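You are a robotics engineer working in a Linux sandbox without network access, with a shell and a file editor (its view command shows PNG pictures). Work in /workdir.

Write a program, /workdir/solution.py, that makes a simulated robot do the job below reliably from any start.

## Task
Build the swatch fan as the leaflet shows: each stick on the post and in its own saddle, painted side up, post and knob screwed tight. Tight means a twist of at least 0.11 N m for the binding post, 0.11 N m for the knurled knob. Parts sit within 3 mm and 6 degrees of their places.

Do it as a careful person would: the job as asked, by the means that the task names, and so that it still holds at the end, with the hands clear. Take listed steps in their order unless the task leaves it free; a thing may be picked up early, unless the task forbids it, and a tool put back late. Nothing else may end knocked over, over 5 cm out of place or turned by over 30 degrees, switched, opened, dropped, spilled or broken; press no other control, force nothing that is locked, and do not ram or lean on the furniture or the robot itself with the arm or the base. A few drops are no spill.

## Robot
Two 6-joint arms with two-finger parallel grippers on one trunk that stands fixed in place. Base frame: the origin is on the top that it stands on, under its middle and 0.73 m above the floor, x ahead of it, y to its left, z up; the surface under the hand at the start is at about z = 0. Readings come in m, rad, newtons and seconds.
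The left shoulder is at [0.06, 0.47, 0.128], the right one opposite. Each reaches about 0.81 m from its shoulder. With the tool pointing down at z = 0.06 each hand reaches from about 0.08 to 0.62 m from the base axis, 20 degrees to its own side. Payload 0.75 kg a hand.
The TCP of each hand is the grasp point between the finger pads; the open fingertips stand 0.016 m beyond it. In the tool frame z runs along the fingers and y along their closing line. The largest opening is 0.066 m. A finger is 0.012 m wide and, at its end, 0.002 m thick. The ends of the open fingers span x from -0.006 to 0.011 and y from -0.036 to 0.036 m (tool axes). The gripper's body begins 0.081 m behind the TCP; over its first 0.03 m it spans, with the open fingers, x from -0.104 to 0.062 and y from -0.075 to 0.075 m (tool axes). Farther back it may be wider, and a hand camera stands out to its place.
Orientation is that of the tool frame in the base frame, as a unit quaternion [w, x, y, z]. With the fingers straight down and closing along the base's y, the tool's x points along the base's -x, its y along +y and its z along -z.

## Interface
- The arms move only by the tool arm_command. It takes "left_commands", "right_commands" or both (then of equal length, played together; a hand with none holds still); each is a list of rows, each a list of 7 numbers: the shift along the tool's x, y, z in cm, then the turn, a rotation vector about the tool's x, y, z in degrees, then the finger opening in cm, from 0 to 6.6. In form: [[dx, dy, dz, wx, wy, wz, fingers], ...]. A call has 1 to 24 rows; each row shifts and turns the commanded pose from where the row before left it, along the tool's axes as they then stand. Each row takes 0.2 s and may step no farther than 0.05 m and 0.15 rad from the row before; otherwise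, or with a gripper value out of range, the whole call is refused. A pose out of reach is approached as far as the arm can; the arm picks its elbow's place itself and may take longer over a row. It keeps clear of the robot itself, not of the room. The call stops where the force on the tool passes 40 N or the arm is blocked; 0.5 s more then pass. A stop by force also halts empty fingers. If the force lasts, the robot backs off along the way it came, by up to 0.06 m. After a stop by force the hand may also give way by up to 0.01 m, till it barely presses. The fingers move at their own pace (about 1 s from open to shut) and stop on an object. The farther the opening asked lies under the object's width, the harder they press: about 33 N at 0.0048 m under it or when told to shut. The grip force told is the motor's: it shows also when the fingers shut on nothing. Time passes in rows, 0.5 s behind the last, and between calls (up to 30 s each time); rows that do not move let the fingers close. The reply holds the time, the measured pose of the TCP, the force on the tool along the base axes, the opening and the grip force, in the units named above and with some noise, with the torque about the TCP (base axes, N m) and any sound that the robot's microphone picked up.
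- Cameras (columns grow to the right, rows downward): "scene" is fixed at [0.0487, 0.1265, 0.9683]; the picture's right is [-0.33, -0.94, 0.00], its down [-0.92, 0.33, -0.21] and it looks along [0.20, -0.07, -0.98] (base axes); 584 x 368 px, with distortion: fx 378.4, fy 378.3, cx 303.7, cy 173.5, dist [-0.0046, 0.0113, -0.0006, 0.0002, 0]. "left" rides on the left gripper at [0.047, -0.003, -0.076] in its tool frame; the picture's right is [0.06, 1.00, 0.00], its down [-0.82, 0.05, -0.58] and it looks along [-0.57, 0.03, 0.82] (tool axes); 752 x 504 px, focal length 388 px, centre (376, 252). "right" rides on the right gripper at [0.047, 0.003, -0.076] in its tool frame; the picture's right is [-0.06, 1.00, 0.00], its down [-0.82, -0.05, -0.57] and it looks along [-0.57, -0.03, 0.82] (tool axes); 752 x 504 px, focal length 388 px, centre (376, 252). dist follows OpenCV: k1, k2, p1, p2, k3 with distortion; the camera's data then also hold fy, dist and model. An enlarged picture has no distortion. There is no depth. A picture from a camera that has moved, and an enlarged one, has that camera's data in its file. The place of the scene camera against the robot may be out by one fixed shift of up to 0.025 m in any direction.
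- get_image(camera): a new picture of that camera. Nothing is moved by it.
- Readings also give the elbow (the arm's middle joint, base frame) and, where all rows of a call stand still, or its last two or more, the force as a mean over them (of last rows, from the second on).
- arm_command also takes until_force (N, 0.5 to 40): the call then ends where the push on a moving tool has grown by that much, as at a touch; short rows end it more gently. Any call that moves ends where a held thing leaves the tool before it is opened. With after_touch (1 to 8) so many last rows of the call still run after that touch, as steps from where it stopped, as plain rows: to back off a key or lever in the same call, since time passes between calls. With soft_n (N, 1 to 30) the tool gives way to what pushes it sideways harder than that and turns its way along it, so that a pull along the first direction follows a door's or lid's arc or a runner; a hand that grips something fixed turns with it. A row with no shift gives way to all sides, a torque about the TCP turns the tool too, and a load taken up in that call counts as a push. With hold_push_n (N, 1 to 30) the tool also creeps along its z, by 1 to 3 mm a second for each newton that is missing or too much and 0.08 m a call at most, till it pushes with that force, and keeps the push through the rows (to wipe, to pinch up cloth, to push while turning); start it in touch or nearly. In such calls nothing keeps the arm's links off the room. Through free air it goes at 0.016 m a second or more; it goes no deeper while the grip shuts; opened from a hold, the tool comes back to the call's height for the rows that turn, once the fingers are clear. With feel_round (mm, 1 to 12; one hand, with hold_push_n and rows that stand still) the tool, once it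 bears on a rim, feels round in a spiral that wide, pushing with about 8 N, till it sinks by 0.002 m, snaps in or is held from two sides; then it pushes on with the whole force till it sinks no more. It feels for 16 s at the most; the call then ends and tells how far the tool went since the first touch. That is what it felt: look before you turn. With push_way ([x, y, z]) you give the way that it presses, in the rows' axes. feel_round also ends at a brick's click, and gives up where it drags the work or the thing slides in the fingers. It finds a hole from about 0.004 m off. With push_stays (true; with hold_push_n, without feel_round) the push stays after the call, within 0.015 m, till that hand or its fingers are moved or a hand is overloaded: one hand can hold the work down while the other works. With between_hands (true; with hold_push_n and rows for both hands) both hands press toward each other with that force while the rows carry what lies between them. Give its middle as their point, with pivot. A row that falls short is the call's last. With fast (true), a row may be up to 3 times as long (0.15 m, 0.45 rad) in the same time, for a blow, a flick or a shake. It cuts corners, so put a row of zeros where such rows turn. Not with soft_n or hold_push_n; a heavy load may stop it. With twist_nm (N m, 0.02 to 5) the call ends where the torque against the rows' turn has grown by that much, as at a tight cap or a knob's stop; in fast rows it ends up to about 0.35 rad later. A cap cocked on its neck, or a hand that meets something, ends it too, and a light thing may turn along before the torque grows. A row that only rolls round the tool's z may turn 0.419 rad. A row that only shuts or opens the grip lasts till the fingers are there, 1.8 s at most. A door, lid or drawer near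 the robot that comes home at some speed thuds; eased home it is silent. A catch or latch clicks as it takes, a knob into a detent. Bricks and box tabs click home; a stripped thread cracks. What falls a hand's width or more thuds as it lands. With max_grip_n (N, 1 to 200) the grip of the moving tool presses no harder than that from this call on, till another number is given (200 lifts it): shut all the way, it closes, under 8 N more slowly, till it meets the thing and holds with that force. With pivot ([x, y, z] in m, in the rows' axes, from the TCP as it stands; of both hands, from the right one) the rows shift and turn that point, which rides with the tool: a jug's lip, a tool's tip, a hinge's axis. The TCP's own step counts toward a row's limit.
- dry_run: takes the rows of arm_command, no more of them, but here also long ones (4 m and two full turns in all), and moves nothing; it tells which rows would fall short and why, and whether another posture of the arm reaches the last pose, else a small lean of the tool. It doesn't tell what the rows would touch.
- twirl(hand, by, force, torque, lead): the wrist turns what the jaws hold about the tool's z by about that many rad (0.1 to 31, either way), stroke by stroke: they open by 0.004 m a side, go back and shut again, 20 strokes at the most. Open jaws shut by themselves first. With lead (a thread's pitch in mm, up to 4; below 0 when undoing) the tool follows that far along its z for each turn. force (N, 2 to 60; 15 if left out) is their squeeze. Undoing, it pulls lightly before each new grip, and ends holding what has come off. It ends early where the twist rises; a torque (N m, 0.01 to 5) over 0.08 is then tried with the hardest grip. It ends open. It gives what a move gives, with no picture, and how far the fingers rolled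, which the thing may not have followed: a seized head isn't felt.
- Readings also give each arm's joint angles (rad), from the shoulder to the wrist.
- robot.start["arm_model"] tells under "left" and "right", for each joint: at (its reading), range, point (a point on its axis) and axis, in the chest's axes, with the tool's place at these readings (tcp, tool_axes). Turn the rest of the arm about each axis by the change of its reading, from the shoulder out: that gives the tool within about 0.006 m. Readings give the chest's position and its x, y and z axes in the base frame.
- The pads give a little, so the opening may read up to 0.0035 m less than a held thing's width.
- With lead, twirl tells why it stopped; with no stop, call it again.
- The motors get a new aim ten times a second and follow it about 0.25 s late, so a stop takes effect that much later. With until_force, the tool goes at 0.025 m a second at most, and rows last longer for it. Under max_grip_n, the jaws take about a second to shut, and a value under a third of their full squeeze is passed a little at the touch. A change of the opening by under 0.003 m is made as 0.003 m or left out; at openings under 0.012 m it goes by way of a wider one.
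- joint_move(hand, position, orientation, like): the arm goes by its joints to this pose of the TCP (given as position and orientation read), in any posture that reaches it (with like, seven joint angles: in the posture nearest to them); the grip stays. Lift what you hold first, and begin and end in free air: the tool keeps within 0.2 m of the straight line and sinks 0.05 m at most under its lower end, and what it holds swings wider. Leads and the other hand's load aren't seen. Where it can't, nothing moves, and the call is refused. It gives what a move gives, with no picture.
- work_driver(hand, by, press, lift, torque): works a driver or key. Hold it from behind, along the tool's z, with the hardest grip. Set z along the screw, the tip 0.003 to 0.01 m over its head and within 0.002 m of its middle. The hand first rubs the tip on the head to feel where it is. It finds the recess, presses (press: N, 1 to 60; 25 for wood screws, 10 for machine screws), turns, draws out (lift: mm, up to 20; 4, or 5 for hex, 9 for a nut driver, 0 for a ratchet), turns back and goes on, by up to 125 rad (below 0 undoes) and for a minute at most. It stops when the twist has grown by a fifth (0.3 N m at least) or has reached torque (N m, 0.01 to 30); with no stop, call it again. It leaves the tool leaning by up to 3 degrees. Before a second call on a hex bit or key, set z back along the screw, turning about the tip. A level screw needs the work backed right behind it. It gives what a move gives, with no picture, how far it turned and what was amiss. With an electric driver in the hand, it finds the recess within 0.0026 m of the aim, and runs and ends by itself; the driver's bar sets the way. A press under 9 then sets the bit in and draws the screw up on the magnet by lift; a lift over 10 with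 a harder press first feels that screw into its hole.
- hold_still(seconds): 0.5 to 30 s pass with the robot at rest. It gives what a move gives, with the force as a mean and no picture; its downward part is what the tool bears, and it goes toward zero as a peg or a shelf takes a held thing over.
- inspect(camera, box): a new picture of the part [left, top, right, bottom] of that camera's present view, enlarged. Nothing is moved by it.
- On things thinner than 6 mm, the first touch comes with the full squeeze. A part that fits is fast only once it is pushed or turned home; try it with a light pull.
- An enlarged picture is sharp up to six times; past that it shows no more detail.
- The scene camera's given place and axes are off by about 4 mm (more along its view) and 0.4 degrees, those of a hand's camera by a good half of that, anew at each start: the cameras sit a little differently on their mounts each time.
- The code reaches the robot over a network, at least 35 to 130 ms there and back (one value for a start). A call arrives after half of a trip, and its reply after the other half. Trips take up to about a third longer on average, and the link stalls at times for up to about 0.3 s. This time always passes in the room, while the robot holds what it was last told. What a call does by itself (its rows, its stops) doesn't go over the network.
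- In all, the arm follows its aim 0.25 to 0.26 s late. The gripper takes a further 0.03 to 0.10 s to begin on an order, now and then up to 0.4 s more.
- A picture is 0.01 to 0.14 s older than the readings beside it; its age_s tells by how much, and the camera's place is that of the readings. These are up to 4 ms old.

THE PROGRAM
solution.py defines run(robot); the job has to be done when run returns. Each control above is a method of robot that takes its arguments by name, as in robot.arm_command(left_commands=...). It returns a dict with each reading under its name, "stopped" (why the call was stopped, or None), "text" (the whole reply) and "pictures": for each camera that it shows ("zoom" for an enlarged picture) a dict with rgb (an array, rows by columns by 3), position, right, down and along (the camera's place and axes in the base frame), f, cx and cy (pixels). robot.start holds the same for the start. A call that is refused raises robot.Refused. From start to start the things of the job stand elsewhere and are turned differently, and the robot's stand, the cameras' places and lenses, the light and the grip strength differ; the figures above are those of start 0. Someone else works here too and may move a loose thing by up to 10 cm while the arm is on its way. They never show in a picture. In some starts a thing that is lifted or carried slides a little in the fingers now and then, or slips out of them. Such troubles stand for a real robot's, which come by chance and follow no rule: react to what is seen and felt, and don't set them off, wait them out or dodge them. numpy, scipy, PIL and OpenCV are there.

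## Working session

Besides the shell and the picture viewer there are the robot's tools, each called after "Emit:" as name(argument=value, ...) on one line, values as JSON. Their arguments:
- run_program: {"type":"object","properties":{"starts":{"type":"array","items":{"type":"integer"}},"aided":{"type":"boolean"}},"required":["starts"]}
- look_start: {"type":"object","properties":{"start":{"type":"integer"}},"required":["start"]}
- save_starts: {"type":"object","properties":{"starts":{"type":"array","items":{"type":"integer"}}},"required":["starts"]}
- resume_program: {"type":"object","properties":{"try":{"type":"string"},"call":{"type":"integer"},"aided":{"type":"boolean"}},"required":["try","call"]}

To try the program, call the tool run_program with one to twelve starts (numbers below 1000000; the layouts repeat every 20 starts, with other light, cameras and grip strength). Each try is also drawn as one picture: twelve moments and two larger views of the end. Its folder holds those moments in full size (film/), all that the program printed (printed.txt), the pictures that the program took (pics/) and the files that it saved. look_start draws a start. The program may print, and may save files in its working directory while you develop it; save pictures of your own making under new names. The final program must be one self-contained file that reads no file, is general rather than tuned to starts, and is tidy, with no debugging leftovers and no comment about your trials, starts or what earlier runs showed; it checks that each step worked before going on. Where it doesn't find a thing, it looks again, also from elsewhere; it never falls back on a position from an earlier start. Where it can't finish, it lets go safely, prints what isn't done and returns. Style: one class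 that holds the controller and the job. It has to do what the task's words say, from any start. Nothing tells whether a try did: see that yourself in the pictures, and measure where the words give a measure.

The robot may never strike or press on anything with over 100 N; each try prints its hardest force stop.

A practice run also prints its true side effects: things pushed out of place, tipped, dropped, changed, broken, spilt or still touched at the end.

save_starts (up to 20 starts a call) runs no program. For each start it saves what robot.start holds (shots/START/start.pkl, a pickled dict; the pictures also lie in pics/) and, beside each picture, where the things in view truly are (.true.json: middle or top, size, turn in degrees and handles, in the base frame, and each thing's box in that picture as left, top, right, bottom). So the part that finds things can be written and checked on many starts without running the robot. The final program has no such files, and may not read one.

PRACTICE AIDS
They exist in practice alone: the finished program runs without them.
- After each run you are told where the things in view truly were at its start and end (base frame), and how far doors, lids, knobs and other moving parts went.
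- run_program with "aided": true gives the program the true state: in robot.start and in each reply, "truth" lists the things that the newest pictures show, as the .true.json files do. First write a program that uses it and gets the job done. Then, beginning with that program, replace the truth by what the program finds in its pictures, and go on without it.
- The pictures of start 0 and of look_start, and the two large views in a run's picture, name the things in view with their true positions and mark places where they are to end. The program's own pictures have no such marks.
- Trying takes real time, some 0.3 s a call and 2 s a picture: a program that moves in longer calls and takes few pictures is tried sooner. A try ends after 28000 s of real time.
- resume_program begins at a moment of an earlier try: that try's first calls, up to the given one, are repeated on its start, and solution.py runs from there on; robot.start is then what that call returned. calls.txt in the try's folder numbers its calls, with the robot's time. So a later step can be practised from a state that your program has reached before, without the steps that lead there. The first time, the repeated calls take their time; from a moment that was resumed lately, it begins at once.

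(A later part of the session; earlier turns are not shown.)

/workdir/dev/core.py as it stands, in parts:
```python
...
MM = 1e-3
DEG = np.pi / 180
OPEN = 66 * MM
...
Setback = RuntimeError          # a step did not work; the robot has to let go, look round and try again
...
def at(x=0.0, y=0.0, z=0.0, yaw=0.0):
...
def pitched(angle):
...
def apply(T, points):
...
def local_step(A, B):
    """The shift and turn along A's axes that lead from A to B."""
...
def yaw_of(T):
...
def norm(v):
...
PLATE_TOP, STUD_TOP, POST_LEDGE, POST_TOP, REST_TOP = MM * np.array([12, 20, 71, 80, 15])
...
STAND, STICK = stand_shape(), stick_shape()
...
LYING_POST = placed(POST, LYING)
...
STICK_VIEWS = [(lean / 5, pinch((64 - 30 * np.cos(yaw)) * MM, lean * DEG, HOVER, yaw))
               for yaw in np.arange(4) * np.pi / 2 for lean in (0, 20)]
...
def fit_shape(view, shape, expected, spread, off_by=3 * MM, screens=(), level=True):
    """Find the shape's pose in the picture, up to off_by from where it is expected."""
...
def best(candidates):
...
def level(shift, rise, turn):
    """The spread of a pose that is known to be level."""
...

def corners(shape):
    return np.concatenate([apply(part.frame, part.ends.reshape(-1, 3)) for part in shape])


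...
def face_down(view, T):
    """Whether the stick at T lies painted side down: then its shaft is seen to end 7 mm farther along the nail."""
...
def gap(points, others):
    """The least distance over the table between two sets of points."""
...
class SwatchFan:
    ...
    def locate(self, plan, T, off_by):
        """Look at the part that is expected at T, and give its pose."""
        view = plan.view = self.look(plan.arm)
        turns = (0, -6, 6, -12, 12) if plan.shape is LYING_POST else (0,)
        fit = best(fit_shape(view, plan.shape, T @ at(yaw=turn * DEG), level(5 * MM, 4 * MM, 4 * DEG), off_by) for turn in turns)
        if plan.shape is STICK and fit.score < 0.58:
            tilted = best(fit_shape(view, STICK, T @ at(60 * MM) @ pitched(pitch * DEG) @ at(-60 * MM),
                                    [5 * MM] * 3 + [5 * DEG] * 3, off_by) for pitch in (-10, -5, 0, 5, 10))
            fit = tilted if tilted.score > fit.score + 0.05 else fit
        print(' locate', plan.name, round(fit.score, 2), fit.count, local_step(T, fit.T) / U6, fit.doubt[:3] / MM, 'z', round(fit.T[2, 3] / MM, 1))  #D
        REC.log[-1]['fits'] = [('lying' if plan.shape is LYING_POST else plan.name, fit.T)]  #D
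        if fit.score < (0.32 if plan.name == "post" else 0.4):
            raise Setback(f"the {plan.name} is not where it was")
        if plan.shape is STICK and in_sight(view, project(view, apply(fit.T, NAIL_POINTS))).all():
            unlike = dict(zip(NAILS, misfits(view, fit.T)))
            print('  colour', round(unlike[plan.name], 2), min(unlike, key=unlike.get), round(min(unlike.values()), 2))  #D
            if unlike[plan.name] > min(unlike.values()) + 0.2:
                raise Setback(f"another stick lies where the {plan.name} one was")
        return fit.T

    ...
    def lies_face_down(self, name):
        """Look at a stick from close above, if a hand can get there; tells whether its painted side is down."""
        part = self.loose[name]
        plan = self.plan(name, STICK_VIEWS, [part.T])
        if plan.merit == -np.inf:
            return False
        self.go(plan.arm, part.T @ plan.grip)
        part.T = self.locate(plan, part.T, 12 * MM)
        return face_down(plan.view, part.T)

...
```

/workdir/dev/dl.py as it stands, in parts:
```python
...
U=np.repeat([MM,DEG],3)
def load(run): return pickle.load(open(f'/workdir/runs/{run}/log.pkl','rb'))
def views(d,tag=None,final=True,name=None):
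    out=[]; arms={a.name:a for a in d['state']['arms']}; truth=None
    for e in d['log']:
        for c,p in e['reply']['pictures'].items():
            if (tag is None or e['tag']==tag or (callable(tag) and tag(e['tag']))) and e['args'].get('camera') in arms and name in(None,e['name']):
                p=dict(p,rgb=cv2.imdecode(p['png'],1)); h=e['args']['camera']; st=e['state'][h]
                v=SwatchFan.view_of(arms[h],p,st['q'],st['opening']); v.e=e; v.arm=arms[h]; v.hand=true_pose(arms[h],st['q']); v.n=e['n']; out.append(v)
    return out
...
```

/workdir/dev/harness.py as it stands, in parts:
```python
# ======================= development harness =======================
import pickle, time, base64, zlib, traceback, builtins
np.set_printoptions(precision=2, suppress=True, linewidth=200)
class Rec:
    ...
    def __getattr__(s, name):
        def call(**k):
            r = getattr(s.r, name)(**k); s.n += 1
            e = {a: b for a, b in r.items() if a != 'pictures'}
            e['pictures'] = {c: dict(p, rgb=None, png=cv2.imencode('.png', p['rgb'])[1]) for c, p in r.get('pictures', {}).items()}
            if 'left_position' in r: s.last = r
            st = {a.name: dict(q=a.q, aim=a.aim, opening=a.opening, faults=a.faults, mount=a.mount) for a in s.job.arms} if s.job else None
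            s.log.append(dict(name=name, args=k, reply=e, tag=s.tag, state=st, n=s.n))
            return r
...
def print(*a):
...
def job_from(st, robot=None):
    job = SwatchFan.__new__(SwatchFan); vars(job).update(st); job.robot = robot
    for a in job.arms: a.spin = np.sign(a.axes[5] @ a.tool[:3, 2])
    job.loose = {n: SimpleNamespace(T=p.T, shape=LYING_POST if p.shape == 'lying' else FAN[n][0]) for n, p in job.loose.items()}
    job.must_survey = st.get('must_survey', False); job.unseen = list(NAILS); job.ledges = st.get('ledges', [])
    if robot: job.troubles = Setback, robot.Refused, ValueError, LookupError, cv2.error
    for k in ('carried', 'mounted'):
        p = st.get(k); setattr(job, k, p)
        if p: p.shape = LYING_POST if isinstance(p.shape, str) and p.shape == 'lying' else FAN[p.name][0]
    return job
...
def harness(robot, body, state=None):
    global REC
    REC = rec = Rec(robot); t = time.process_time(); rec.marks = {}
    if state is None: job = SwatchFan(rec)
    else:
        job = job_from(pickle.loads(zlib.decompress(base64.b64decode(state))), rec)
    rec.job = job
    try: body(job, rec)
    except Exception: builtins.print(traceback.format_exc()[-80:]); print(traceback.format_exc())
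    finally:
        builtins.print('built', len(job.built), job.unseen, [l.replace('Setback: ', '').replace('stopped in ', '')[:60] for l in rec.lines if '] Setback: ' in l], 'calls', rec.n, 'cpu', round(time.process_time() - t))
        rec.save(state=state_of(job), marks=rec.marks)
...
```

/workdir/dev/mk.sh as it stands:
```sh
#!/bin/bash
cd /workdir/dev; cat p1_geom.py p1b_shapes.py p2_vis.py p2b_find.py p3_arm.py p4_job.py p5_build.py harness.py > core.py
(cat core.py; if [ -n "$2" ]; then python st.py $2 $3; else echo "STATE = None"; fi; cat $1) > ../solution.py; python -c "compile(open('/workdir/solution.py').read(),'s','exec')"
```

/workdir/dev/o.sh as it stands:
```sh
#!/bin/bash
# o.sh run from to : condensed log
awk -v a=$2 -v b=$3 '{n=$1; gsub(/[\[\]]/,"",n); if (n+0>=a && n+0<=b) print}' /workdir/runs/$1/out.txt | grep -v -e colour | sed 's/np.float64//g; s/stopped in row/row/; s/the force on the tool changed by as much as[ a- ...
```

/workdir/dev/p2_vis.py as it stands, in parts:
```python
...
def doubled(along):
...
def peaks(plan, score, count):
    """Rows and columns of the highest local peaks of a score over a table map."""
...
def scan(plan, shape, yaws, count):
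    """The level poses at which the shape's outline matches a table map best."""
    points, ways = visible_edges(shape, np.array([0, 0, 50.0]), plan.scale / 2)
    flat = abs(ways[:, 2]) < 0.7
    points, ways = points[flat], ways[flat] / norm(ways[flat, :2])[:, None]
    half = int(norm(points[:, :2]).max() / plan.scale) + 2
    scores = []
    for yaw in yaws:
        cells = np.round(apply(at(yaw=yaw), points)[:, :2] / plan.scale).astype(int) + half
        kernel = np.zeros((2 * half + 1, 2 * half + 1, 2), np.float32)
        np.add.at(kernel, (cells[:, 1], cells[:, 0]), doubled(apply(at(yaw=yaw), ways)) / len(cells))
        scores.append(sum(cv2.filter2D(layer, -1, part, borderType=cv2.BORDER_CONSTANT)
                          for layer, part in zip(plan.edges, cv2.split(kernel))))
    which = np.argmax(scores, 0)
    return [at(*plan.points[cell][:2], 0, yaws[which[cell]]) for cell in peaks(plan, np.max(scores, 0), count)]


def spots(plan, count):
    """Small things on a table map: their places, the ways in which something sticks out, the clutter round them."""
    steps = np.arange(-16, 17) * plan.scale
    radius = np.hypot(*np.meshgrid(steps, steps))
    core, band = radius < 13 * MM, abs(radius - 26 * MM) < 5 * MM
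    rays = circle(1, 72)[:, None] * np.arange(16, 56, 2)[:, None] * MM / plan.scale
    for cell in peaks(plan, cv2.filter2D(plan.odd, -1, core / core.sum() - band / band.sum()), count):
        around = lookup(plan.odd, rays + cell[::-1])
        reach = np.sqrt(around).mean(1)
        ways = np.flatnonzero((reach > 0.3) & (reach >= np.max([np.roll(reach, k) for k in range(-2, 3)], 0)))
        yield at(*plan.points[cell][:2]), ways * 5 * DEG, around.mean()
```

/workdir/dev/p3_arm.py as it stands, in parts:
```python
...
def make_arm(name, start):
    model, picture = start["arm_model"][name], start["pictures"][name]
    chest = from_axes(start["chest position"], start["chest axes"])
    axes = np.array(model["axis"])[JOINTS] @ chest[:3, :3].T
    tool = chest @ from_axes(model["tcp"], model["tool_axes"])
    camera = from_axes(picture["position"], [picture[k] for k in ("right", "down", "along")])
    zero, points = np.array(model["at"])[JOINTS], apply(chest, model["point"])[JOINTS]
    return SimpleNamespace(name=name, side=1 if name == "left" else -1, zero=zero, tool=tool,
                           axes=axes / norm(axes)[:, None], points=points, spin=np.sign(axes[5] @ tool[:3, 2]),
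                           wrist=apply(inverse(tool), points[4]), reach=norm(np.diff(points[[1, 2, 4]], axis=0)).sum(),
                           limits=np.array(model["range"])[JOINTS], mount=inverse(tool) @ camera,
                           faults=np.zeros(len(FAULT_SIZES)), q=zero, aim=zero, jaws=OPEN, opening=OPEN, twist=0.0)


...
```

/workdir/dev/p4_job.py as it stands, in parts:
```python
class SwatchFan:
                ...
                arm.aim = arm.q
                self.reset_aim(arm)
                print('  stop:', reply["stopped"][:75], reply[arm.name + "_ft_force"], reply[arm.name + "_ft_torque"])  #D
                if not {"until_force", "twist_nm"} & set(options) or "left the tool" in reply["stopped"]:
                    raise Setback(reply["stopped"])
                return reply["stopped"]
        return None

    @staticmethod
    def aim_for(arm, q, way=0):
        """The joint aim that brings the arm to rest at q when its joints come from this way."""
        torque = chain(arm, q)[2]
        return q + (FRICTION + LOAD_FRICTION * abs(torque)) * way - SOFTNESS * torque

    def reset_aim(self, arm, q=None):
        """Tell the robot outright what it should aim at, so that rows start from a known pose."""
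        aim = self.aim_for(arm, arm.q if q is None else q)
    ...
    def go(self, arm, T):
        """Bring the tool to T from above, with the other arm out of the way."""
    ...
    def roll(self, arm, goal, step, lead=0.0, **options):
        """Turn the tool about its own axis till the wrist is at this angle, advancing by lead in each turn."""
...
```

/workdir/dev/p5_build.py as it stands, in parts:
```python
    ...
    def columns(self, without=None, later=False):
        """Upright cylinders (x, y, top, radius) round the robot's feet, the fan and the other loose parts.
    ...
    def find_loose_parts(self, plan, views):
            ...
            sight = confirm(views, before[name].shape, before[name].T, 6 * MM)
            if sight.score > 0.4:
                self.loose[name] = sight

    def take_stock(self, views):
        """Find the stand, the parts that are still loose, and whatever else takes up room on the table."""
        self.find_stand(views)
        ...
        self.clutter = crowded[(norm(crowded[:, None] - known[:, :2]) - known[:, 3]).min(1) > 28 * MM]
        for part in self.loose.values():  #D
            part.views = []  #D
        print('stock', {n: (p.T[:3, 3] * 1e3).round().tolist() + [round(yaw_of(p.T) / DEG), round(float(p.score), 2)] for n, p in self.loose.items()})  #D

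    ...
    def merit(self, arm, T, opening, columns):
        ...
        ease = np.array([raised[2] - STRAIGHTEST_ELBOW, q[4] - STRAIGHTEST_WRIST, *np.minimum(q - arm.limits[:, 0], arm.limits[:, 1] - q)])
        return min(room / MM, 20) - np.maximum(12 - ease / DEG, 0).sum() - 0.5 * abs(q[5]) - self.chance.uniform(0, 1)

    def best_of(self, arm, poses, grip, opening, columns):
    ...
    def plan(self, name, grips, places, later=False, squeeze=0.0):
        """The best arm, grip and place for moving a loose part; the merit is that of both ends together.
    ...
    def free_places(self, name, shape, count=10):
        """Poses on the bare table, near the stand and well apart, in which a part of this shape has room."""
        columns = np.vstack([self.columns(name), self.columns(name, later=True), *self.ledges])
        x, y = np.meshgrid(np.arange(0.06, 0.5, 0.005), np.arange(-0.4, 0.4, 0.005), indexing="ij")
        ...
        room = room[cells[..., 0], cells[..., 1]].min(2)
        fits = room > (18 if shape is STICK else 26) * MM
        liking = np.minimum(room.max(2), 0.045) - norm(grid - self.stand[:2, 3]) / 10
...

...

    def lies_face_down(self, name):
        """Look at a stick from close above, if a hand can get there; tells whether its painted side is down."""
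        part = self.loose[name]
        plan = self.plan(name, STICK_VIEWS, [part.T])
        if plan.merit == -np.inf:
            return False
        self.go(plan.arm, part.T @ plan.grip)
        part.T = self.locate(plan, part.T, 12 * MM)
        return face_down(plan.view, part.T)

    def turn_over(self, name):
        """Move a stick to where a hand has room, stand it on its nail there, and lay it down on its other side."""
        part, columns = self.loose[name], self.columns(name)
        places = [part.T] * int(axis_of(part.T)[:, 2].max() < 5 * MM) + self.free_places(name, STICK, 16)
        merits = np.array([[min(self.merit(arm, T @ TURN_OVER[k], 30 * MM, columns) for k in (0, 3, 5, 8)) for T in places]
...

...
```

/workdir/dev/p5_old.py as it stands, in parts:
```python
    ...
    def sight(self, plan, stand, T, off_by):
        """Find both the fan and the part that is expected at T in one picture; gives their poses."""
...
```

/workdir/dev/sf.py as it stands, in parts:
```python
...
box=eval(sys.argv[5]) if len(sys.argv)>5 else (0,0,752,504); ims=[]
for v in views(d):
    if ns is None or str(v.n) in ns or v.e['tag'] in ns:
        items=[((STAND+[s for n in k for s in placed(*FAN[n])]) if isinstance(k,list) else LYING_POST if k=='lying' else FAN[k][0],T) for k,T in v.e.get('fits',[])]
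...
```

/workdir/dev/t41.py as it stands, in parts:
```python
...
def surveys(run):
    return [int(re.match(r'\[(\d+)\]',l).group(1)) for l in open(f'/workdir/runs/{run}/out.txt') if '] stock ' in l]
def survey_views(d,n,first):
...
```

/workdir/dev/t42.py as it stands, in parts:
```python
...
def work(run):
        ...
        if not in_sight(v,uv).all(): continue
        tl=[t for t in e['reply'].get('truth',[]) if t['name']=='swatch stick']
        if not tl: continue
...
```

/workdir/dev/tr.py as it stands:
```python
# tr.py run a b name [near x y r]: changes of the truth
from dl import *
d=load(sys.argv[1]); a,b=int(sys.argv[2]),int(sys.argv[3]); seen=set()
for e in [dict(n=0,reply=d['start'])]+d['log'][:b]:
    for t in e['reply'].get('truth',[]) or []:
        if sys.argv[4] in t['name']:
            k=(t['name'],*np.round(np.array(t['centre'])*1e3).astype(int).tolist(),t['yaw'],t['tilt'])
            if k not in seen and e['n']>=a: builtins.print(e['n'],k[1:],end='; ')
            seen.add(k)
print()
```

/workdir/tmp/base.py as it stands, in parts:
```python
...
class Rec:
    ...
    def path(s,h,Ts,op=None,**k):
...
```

```bash
cd /workdir/dev; python - <<'E'
s=open('harness.py').read()
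s=s.replace("dict(p, rgb=None, png=cv2.imencode('.png', p['rgb'])[1])","dict(p, rgb=None)")
s=s.replace("import pickle, time,","import resource, pickle, time,")
s=s.replace("round(time.process_time() - t))","round(time.process_time() - t), 'MB', resource.getrusage(resource.RUSAGE_SELF).ru_maxrss // 1024)")
s=s.replace("    for a in job.arms: a.spin = np.sign(a.axes[5] @ a.tool[:3, 2])\n","    for a in job.arms: a.spin = np.sign(a.axes[5] @ a.tool[:3, 2]); a.snags = getattr(a, 'snags', [])\n")
open('harness.py','w').write(s)
s=open('dl.py').read()
s=s.replace("def load(run): return pickle.load(open(f'/workdir/runs/{run}/log.pkl','rb'))","""def load(run):
    import glob,os
    d=pickle.load(open(f'/workdir/runs/{run}/log.pkl','rb'))
    ps=[p for e in d['log'] for p in e['reply']['pictures'].values()]
    fs=sorted((f for f in glob.glob(f'/workdir/runs/{run}/pics/*.png') if not os.path.basename(f).startswith('000')),key=lambda f:int(os.path.basename(f).split('_')[0]))
    for p,f in zip(ps[::-1],fs[::-1]): p['file']=f
    return d
def pic(p): return cv2.imdecode(p['png'],1) if 'png' in p else np.ascontiguousarray(cv2.imread(p['file'])[...,::-1])""")
s=s.replace("def views(d,tag=None,final=True,name=None):","def views(d,tag=None,final=True,name=None,ns=None):")
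s=s.replace("and name in(None,e['name']):","and name in(None,e['name']) and (ns is None or e['n'] in ns):")
s=s.replace("rgb=cv2.imdecode(p['png'],1)); h=","rgb=pic(p)); h=")
open('dl.py','w').write(s)
s=open('sf.py').read()
s=s.replace("for v in views(d):\n","for v in views(d,ns=ns and [e['n'] for e in d['log'] if str(e['n']) in ns or e['tag'] in ns]):\n")
open('sf.py','w').write(s)

s=open('p2_vis.py').read()
old=s[s.index("    scores = []\n    for yaw in yaws:"):s.index("def spots(")]
s=s.replace(old,'''    top, best_yaw = np.zeros((2, *plan.odd.shape))
    for yaw in yaws:
        cells = np.round(apply(at(yaw=yaw), points)[:, :2] / plan.scale).astype(int) + half
        kernel = np.zeros((2 * half + 1, 2 * half + 1, 2), np.float32)
        np.add.at(kernel, (cells[:, 1], cells[:, 0]), doubled(apply(at(yaw=yaw), ways)) / len(cells))
        score = sum(cv2.filter2D(layer, -1, part, borderType=cv2.BORDER_CONSTANT)
                    for layer, part in zip(plan.edges, cv2.split(kernel)))
        best_yaw[score > top] = yaw
        top = np.maximum(top, score)
    return [at(*plan.points[cell][:2], 0, best_yaw[cell]) for cell in peaks(plan, top, count)]


''')
open('p2_vis.py','w').write(s)

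s=open('p5_build.py').read()
old=s[s.index("        columns = np.vstack([self.columns(name), self.columns(name, later=True), *self.ledges])"):s.index("        fits = room > (18")]
s=s.replace(old,'''        grid = np.dstack(np.meshgrid(np.arange(0.06, 0.5, 0.005), np.arange(-0.4, 0.4, 0.005), indexing="ij"))
        room = cKDTree(self.marks).query(grid)[0]
        for x, y, _, radius in [*self.columns(name), *self.columns(name, later=True), *self.ledges]:
            room = np.minimum(room, norm(grid - (x, y)) - radius)
        room = np.pad(room[1:-1, 1:-1], 1)
        half = 64 * MM if shape is STICK else 34 * MM if shape is LYING_POST else 0
        yaws = np.arange(0, 360, 20 if half else 360) * DEG
        axes = np.linspace(-half, half, 13)[:, None] * np.c_[np.cos(yaws), np.sin(yaws)][:, None]
        room = np.dstack([np.min([np.roll(room, shift, (0, 1)) for shift in np.round(-axis / 0.005).astype(int)], 0)
                          for axis in axes])
''')
s=s.replace('''        return min(room / MM, 20) - np.maximum(12 - ease / DEG, 0).sum() - 0.5 * abs(q[5]) - self.chance.uniform(0, 1)
''','''        strain = np.maximum(12 - ease / DEG, 0).sum() + 0.5 * abs(q[5]) + 2 * max(165 - gap(T[:3, 3], arm.points[0]) / MM, 0)
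        snags = sum(norm(local_step(T, snag) * (1, 1, 0.3, 0.06, 0.06, 0.06)) < 0.035 for snag in arm.snags)
        return min(room / MM, 20) - strain - 15 * snags - self.chance.uniform(0, 1)
''')
s=s.replace('''        for part in self.loose.values():  #D
            part.views = []  #D
''','')
s=s.replace('''            if sight.score > 0.4:
                self.loose[name] = sight
''','''            if sight.score > 0.4:
                self.loose[name] = sight
        for part in self.loose.values():
            del part.views
''')
open('p5_build.py','w').write(s)
s=open('p3_arm.py').read()
s=s.replace("jaws=OPEN, opening=OPEN, twist=0.0)","jaws=OPEN, opening=OPEN, twist=0.0,\n                           snags=[])")
open('p3_arm.py','w').write(s)
E
sed -n 33,50p p4_job.py
```

```text
    def send(self, arm, rows, **options):
        """Play the rows; tells why the robot stopped short of their end, or None."""
        for first in range(0, len(rows), 24):
            reply = self.note(self.robot.arm_command(**{arm.name + "_commands": rows[first:first + 24]}, **options))
            if any(w in reply['text'].split('truth')[0] for w in ('thud', 'crack', 'click', 'sound', 'heard')): print('  SOUND', [l for l in reply['text'].split('\n') if not l.startswith(('left', 'right', 'time', 'chest', 'truth'))])  #D
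            if "out of reach" in reply["text"]:
                print([l for l in reply['text'].split('\n') if 'out of reach' in l])  #D
                self.reset_aim(arm)
                raise Setback(f"the {arm.name} arm fell short")
            if reply["stopped"]:
                arm.aim = arm.q
                self.reset_aim(arm)
                print('  stop:', reply["stopped"][:75], reply[arm.name + "_ft_force"], reply[arm.name + "_ft_torque"])  #D
                if not {"until_force", "twist_nm"} & set(options) or "left the tool" in reply["stopped"]:
                    raise Setback(reply["stopped"])
                return reply["stopped"]
        return None
```

```bash
cd /workdir/dev; python - <<'E'
s=open('p5_build.py').read()
s=s.replace("np.arange(0.06, 0.5, 0.005), np.arange(-0.4, 0.4, 0.005)","np.arange(0.05, 0.51, 0.005), np.arange(-0.41, 0.41, 0.005)")
s=s.replace("np.pad(room[1:-1, 1:-1], 1)","np.pad(room[3:-3, 3:-3], 3)")
open('p5_build.py','w').write(s)
s=open('p4_job.py').read()
old=s[s.index('            if "out of reach" in reply["text"]:'):s.index("    @staticmethod\n    def aim_for")]
s=s.replace(old,'''            stop = f"the {arm.name} arm fell short" if "out of reach" in reply["text"] else reply["stopped"]
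            if stop:
                print('  stop:', stop[:75], reply[arm.name + "_ft_force"], reply[arm.name + "_ft_torque"], [l for l in reply['text'].split('\\n') if 'out of reach' in l])  #D
                arm.aim = arm.q
                self.reset_aim(arm)
                if "left the tool" in stop:
                    raise Setback("a part has slipped out of the fingers")
                if "fell short" in stop or not {"until_force", "twist_nm"} & set(options):
                    arm.snags.append(arm.hand)
                    raise Setback(stop)
                return stop
        return None

''')
open('p4_job.py','w').write(s)
E
./mk.sh e15.py; python t46.py; grep -h "Setback\|stop" ../runs/039_start2*/out.txt | grep -v -e "stop: stopped in row" -e drop | cut -c1-150;  ./o.sh 039_start219 545 660 170 | grep -v -e "fan 0" -e sight
```

```text
14
map 41 MB 1.0 s
scan 7 MB 2.0 s
stock 48 MB 23.2 s
free 6 MB 0.4 s
102 23.210000000000043 {'brown': [202.0, -115.0], 'red': [235.0, -106.0], 'purple': [269.0, -96.0], 'teal': [169.0, -124.0], 'green': [236.0, 275.0], 'pink': [270.0, 273.0], 'yellow': [337.0, -77.0], 'white': [306.0, 270.0], 'black': [303.0, -87.0], 'orange': [345.0, 267.0], 'blue': [377.0, 264.0], 'grey': [410.0, 261.0], 'knob': [413.0, 197.0], 'collar': [436.0, 42.0], 'post': [104.0, 296.0]}
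[724] Setback: the purple is not where it was
[95] Setback: stopped in row 4 (left hand): the held thing left the tool; the commanded pose is now the measured one
[540] Setback: the left arm fell short
[584] Setback: the left arm fell short
[629] Setback: the left arm fell short
[674] Setback: the left arm fell short
[718] Setback: the left arm fell short
[988] Setback: the collar is not between the fingers
[261] Setback: the collar is not where it was
[593] Setback: the orange is out of reach
[547] Setback: drop orange
[587] stock {'brown': [255.0, -30.0, 15.0, -86, 0.68], 'white': [282.0, 259.0, 15.0, 112, 0.68], 'pink': [115.0, -25.0, 0.0, -61, 0.66], 'teal': [216.0, -34.0, 15.0, -84,
[587] plan orange ('left', (38.3), 'lean', 0, 'place', array([327., 255., 0.]), 32, 'from', 32)
[593] locate orange 0.58 267 [-2.21 0.93 11.55 -4.69 2.73 -0.96] [0.77 0.48 1.87] z 11.9
[593] face 0.047 1.522
[593] turn right 1 [ -inf -inf -inf -2.12 -inf -inf -0.16 8.82]
[593] plan orange False
[593] plan orange False
[593] plan orange False
[593] plan orange False
[593] Setback: the orange is out of reach
[634] stock {'white': [282.0, 260.0, 15.0, 112, 0.68], 'brown': [255.0, -29.0, 15.0, -86, 0.68], 'teal': [216.0, -34.0, 15.0, -84, 0.67], 'purple': [321.0, -22.0, 15.0, -
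[634] plan orange ('left', (38.2), 'lean', 0, 'place', array([324., 255., 15.]), -58, 'from', -58)
[640] locate orange 0.72 173 [ 0.53 -0.32 1.79 -0. 0. 0.05] [0.4 0.23 0.68] z 16.9
[640] face 1.571 0.1
[640] plan orange ('left', (36.2), 'lean', 0, 'place', array([188., 116., 45.]), 60, 'from', 122)
[646] locate orange 0.74 239 [-1.6 -0.39 -0.63 0. -0. 0.02] [0.4 0.17 0.88] z 16.3
[648] locate orange 0.75 298 [-0.09 0.09 -0.09 0. -0. -0. ] [0.39 0.16 0.73] z 16.2
[652] gripped orange 0.015 [-0.52 -0.26 0.34 0.11 -0.03 -0.3 ]
```

```bash
cd /workdir/dev; python tr.py 039_start219 540 650 stick; python sf.py 039_start219 2 1 593,640; grep stock ../runs/039_start219/out.txt | sed -n 4,5p | cut -c1-900; ./o.sh 039_start205 975 1047 170 | grep -v -e "fan 0" -e sight; python tr.py 039_start205 975 1047 collar
```

```text
543 (299, 331, 18, 109.0, 0); 544 (299, 331, 41, 109.0, 0); 545 (299, 331, 76, 109.0, 1); 546 (298, 308, 18, 122.0, 0); 
[587] stock {'brown': [255.0, -30.0, 15.0, -86, 0.68], 'white': [282.0, 259.0, 15.0, 112, 0.68], 'pink': [115.0, -25.0, 0.0, -61, 0.66], 'teal': [216.0, -34.0, 15.0, -84, 0.66], 'purple': [320.0, -21.0, 15.0, -84, 0.65], 'black': [357.0, -17.0, 15.0, -83, 0.65], 'green': [344.0, 225.0, -0.0, -60, 0.63], 'orange': [327.0, 255.0, 0.0, 122, 0.62], 'yellow': [391.0, -13.0, 15.0, -82, 0.59], 'grey': [386.0, 301.0, 0.0, 112, 0.55], 'blue': [354.0, 291.0, 1.0, 111, 0.52], 'collar': [345.0, 43.0, 0.0, 0, 0.63], 'knob': [120.0, 225.0, 0.0, 0, 0.65]}
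[634] stock {'white': [282.0, 260.0, 15.0, 112, 0.68], 'brown': [255.0, -29.0, 15.0, -86, 0.68], 'teal': [216.0, -34.0, 15.0, -84, 0.67], 'purple': [321.0, -22.0, 15.0, -84, 0.66], 'green': [344.0, 225.0, -0.0, -60, 0.65], 'orange': [324.0, 255.0, 15.0, 122, 0.63], 'pink': [115.0, -25.0, 0.0, -61, 0.61], 'black': [356.0, -17.0, 15.0, -83, 0.6], 'yellow': [390.0, -14.0, 15.0, -82, 0.55], 'grey': [386.0, 301.0, -0.0, 112, 0.55], 'blue': [354.0, 291.0, 0.0, 111, 0.53], 'collar': [345.0, 43.0, 0.0, 0, 0.65], 'knob': [121.0, 225.0, 0.0, 0, 0.65]}
[978] locate collar 0.65 99 [-0.26 0.12 -1.13 0. -0. 0.01] [0.43 0.15 1.44] z -1.0
[980] locate collar 0.7 123 [-0.19 0.24 0.36 0. -0. -0.1 ] [0.41 0.14 1.09] z -0.6
[984] stop: row 9 (right hand): force[-1.2, -1.0, -0.4] [0.08, -0.09, 0.01]
[986] stop: row 5 (right hand): force[-1.6, -0.5, 0.4] [0.05, -0.09, 0.03]
[986] table at 0.2 seen -0.6
[988] gripped collar 0.0 [ 0.43 -0.75 -0.58 0.22 -0.02 -0.03]
[988] Setback: the collar is not between the fingers
[1028] stock {'knob': [107.0, 24.0, 0.0, 0, 0.65], 'collar': [407.0, -343.0, 0.0, 0, 0.65]}
[1028] plan collar ('right', (38.4), 'lean', 0, 'place', array([197., -31., 60.]), 77, 'from', 0)
[1033] locate collar 0.71 100 [-0.29 -0.64 -0.71 -0. -0. 0.18] [0.43 0.15 1.42] z -0.7
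[1035] locate collar 0.68 122 [-0.16 0.03 0.52 0. -0. -0.03] [0.43 0.15 1.09] z -0.1
[1039] stop: row 8 (right hand): force[-0.8, -0.5, 1.7] [-0.03, -0.03, 0.0]
[1041] stop: row 5 (right hand): force[-4.2, -0.3, 0.4] [0.06, -0.06, -0.01]
[1041] table at 0.3 seen -0.1
[1043] gripped collar 0.0207 [-0.63 -0.45 0.31 0.2 -0.08 -0.21]
[1047] Setback: drop collar
982 (402, -343, 5, -97.0, 0); 1043 (402, -343, 5, -98.0, 0); 1044 (401, -343, 29, -98.0, 0); 1045 (401, -343, 40, -98.0, 0); 1046 (403, -340, 5, -102.0, 0); 
```

View /workdir/tmp/m.png

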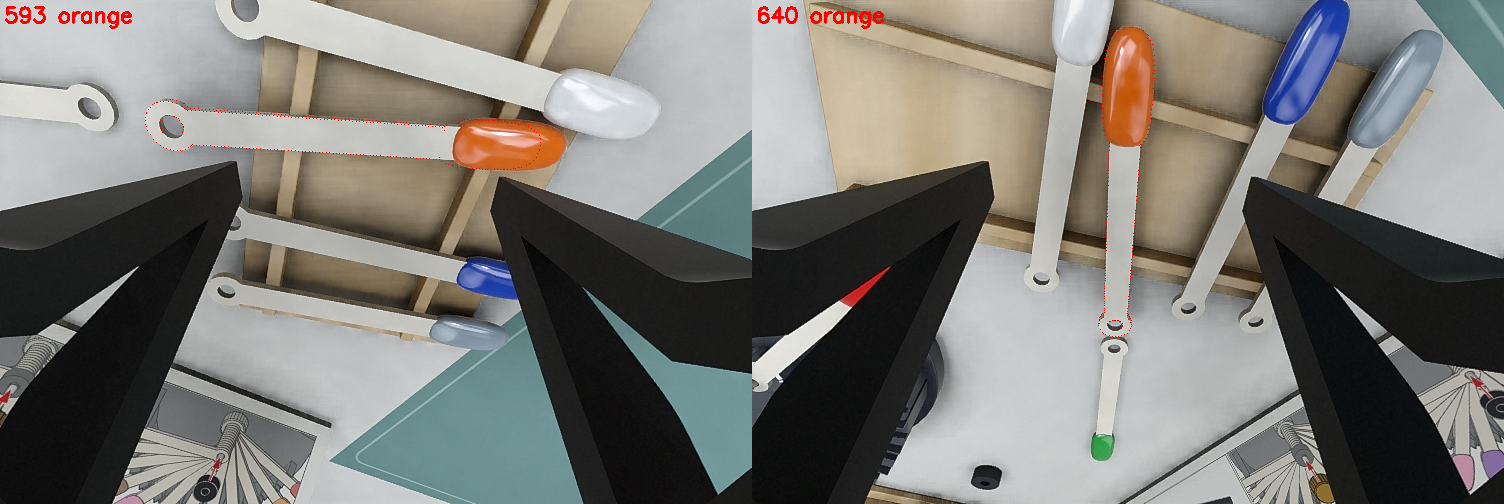

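```bash
cd /workdir/dev; python - <<'E'
s=open('p2b_find.py').read()
s=s.replace('''def corners(shape):''','''def fit_loose(view, shape, T, off_by):
    """Find a loose part near T; a stick may lie higher or lower than was thought, or aslant."""
    guesses = [T @ at(yaw=turn * DEG) for turn in ((0, -6, 6, -12, 12) if shape is LYING_POST else (0,))]
    if shape is STICK and off_by > 5 * MM:
        guesses += [at(z=height - T[2, 3]) @ T for height in (0, REST_TOP) if abs(height - T[2, 3]) > 5 * MM]
    fit = best(fit_shape(view, shape, guess, level(5 * MM, 4 * MM, 4 * DEG), off_by) for guess in guesses)
    if shape is STICK and fit.score < 0.58:
        tilted = best(fit_shape(view, STICK, guess @ at(60 * MM) @ pitched(pitch * DEG) @ at(-60 * MM),
                                [5 * MM] * 3 + [5 * DEG] * 3, off_by) for guess in guesses for pitch in (-10, -5, 0, 5, 10))
        return tilted if tilted.score > fit.score + 0.05 else fit
    return fit


def corners(shape):''')
open('p2b_find.py','w').write(s)
s=open('p5_build.py').read()
a=s.index("        turns = (0, -6, 6, -12, 12) if plan.shape"); b=s.index("        print(' locate'")
s=s[:a]+"        fit = fit_loose(view, plan.shape, T, off_by)\n"+s[b:]
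s=s.replace("part.T = self.locate(plan, part.T, 12 * MM)","part.T = self.locate(plan, part.T, 15 * MM)")
open('p5_build.py','w').write(s)
E
./mk.sh e15.py; cat > t47.py <<'E'
from dl import *
import core,re
core.print=lambda *a:None
rng=np.random.default_rng(0)
for run in sys.argv[1:]:
    d=load(run); ns=[int(l[1:l.index(']')]) for l in open(f'/workdir/runs/{run}/out.txt') if ' face ' in l]; out=[]
    for n in ns:
        v=views(d,ns=[n])[0]; name,T=v.e['fits'][0]
        t=min((t for t in v.e['reply']['truth'] if t['name']=='swatch stick'),key=lambda t:norm(t['centre']-apply(T,(0.06,0,0))))
        f0=fit_loose(v,STICK,T,15*MM); T=f0.T
        res=[]
        for k in range(2):
            h=0 if T[2,3]>7*MM else 15*MM; G=at(*(T[:2,3]+rng.uniform(-7,7,2)*MM),h,yaw_of(T)+rng.normal()*DEG)
            f=fit_loose(v,STICK,G,15*MM); e=local_step(T,f.T)/U
            if norm(e[:3])>2.5 or face_down(v,f.T)!=(t['tilt']>90): res.append((round(f.score,2),e[:3].round(1).tolist(),bool(face_down(v,f.T))))
        if res or f0.score<0.55 or t['tilt']>3 or face_down(v,T)!=(t['tilt']>90): out.append((n,name,round(f0.score,2),round(T[2,3]*1e3),t['centre'][2],t['tilt'],bool(face_down(v,T)),res))
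    builtins.print(run,len(ns),*out,sep='\n  ' if out else ' ',flush=True); del d
E
(python t47.py 039_start200 039_start201 039_start202 039_start205 > ../tmp/a.txt 2>&1 &); python t47.py 039_start207 039_start214 039_start218 039_start219 > ../tmp/b.txt 2>&1; sleep 20; cat ../tmp/a.txt ../tmp/b.txt | sed 's/np.float64//g'
```

```text
039_start200
  16
  (504, 'yellow', (0.56), 15, 0.015, 180, True, [])
  (917, 'grey', (0.56), 15, 0.018, 0, False, [((0.61), [-2.4, -1.8, -5.2], False)])
039_start201 14
039_start202
  16
  (504, 'green', (0.7), 17, 0.018, 0, False, [((0.69), [-1.9, -0.1, -1.8], False)])
  (991, 'black', (0.6), 16, 0.015, 180, True, [])
039_start205 14
039_start207
  15
  (602, 'teal', (0.57), 17, 0.018, 0, False, [((0.62), [-2.2, 2.0, -5.2], False)])
039_start214 15
039_start218
  15
  (675, 'pink', (0.71), 18, 0.018, 0, False, [((0.53), [6.0, 0.2, 5.4], False)])
  (864, 'white', (0.6), 12, 0.018, 0, False, [((0.55), [1.6, 1.0, 3.7], False), ((0.55), [2.0, 1.3, 4.8], False)])
039_start219
  17
  (419, 'red', (0.71), 15, 0.016, 180, True, [])
  (593, 'orange', (0.6), 14, 0.018, 0, False, [((0.67), [1.3, 0.8, 2.6], False), ((0.67), [1.2, 0.8, 2.6], False)])
```

```bash
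cd /workdir/dev; python - <<'E'
s=open('p5_build.py').read()
a=s.index("    def lies_face_down("); b=s.index("    def turn_over(")
s=s[:a]+'''    def lies_face_down(self, name):
        """Look at a stick from close above, if a hand can get there; tells whether two looks show its back."""
        part = self.loose[name]
        for _ in range(2):
            plan = self.plan(name, STICK_VIEWS, [part.T])
            if plan.merit < 0:
                return False
            self.go(plan.arm, part.T @ plan.grip)
            part.T = self.locate(plan, part.T, 15 * MM)
            if not face_down(plan.view, part.T):
                return False
        return True

'''+s[b:]
open('p5_build.py','w').write(s)
E
./mk.sh e15.py
```

```text
(no output)
```

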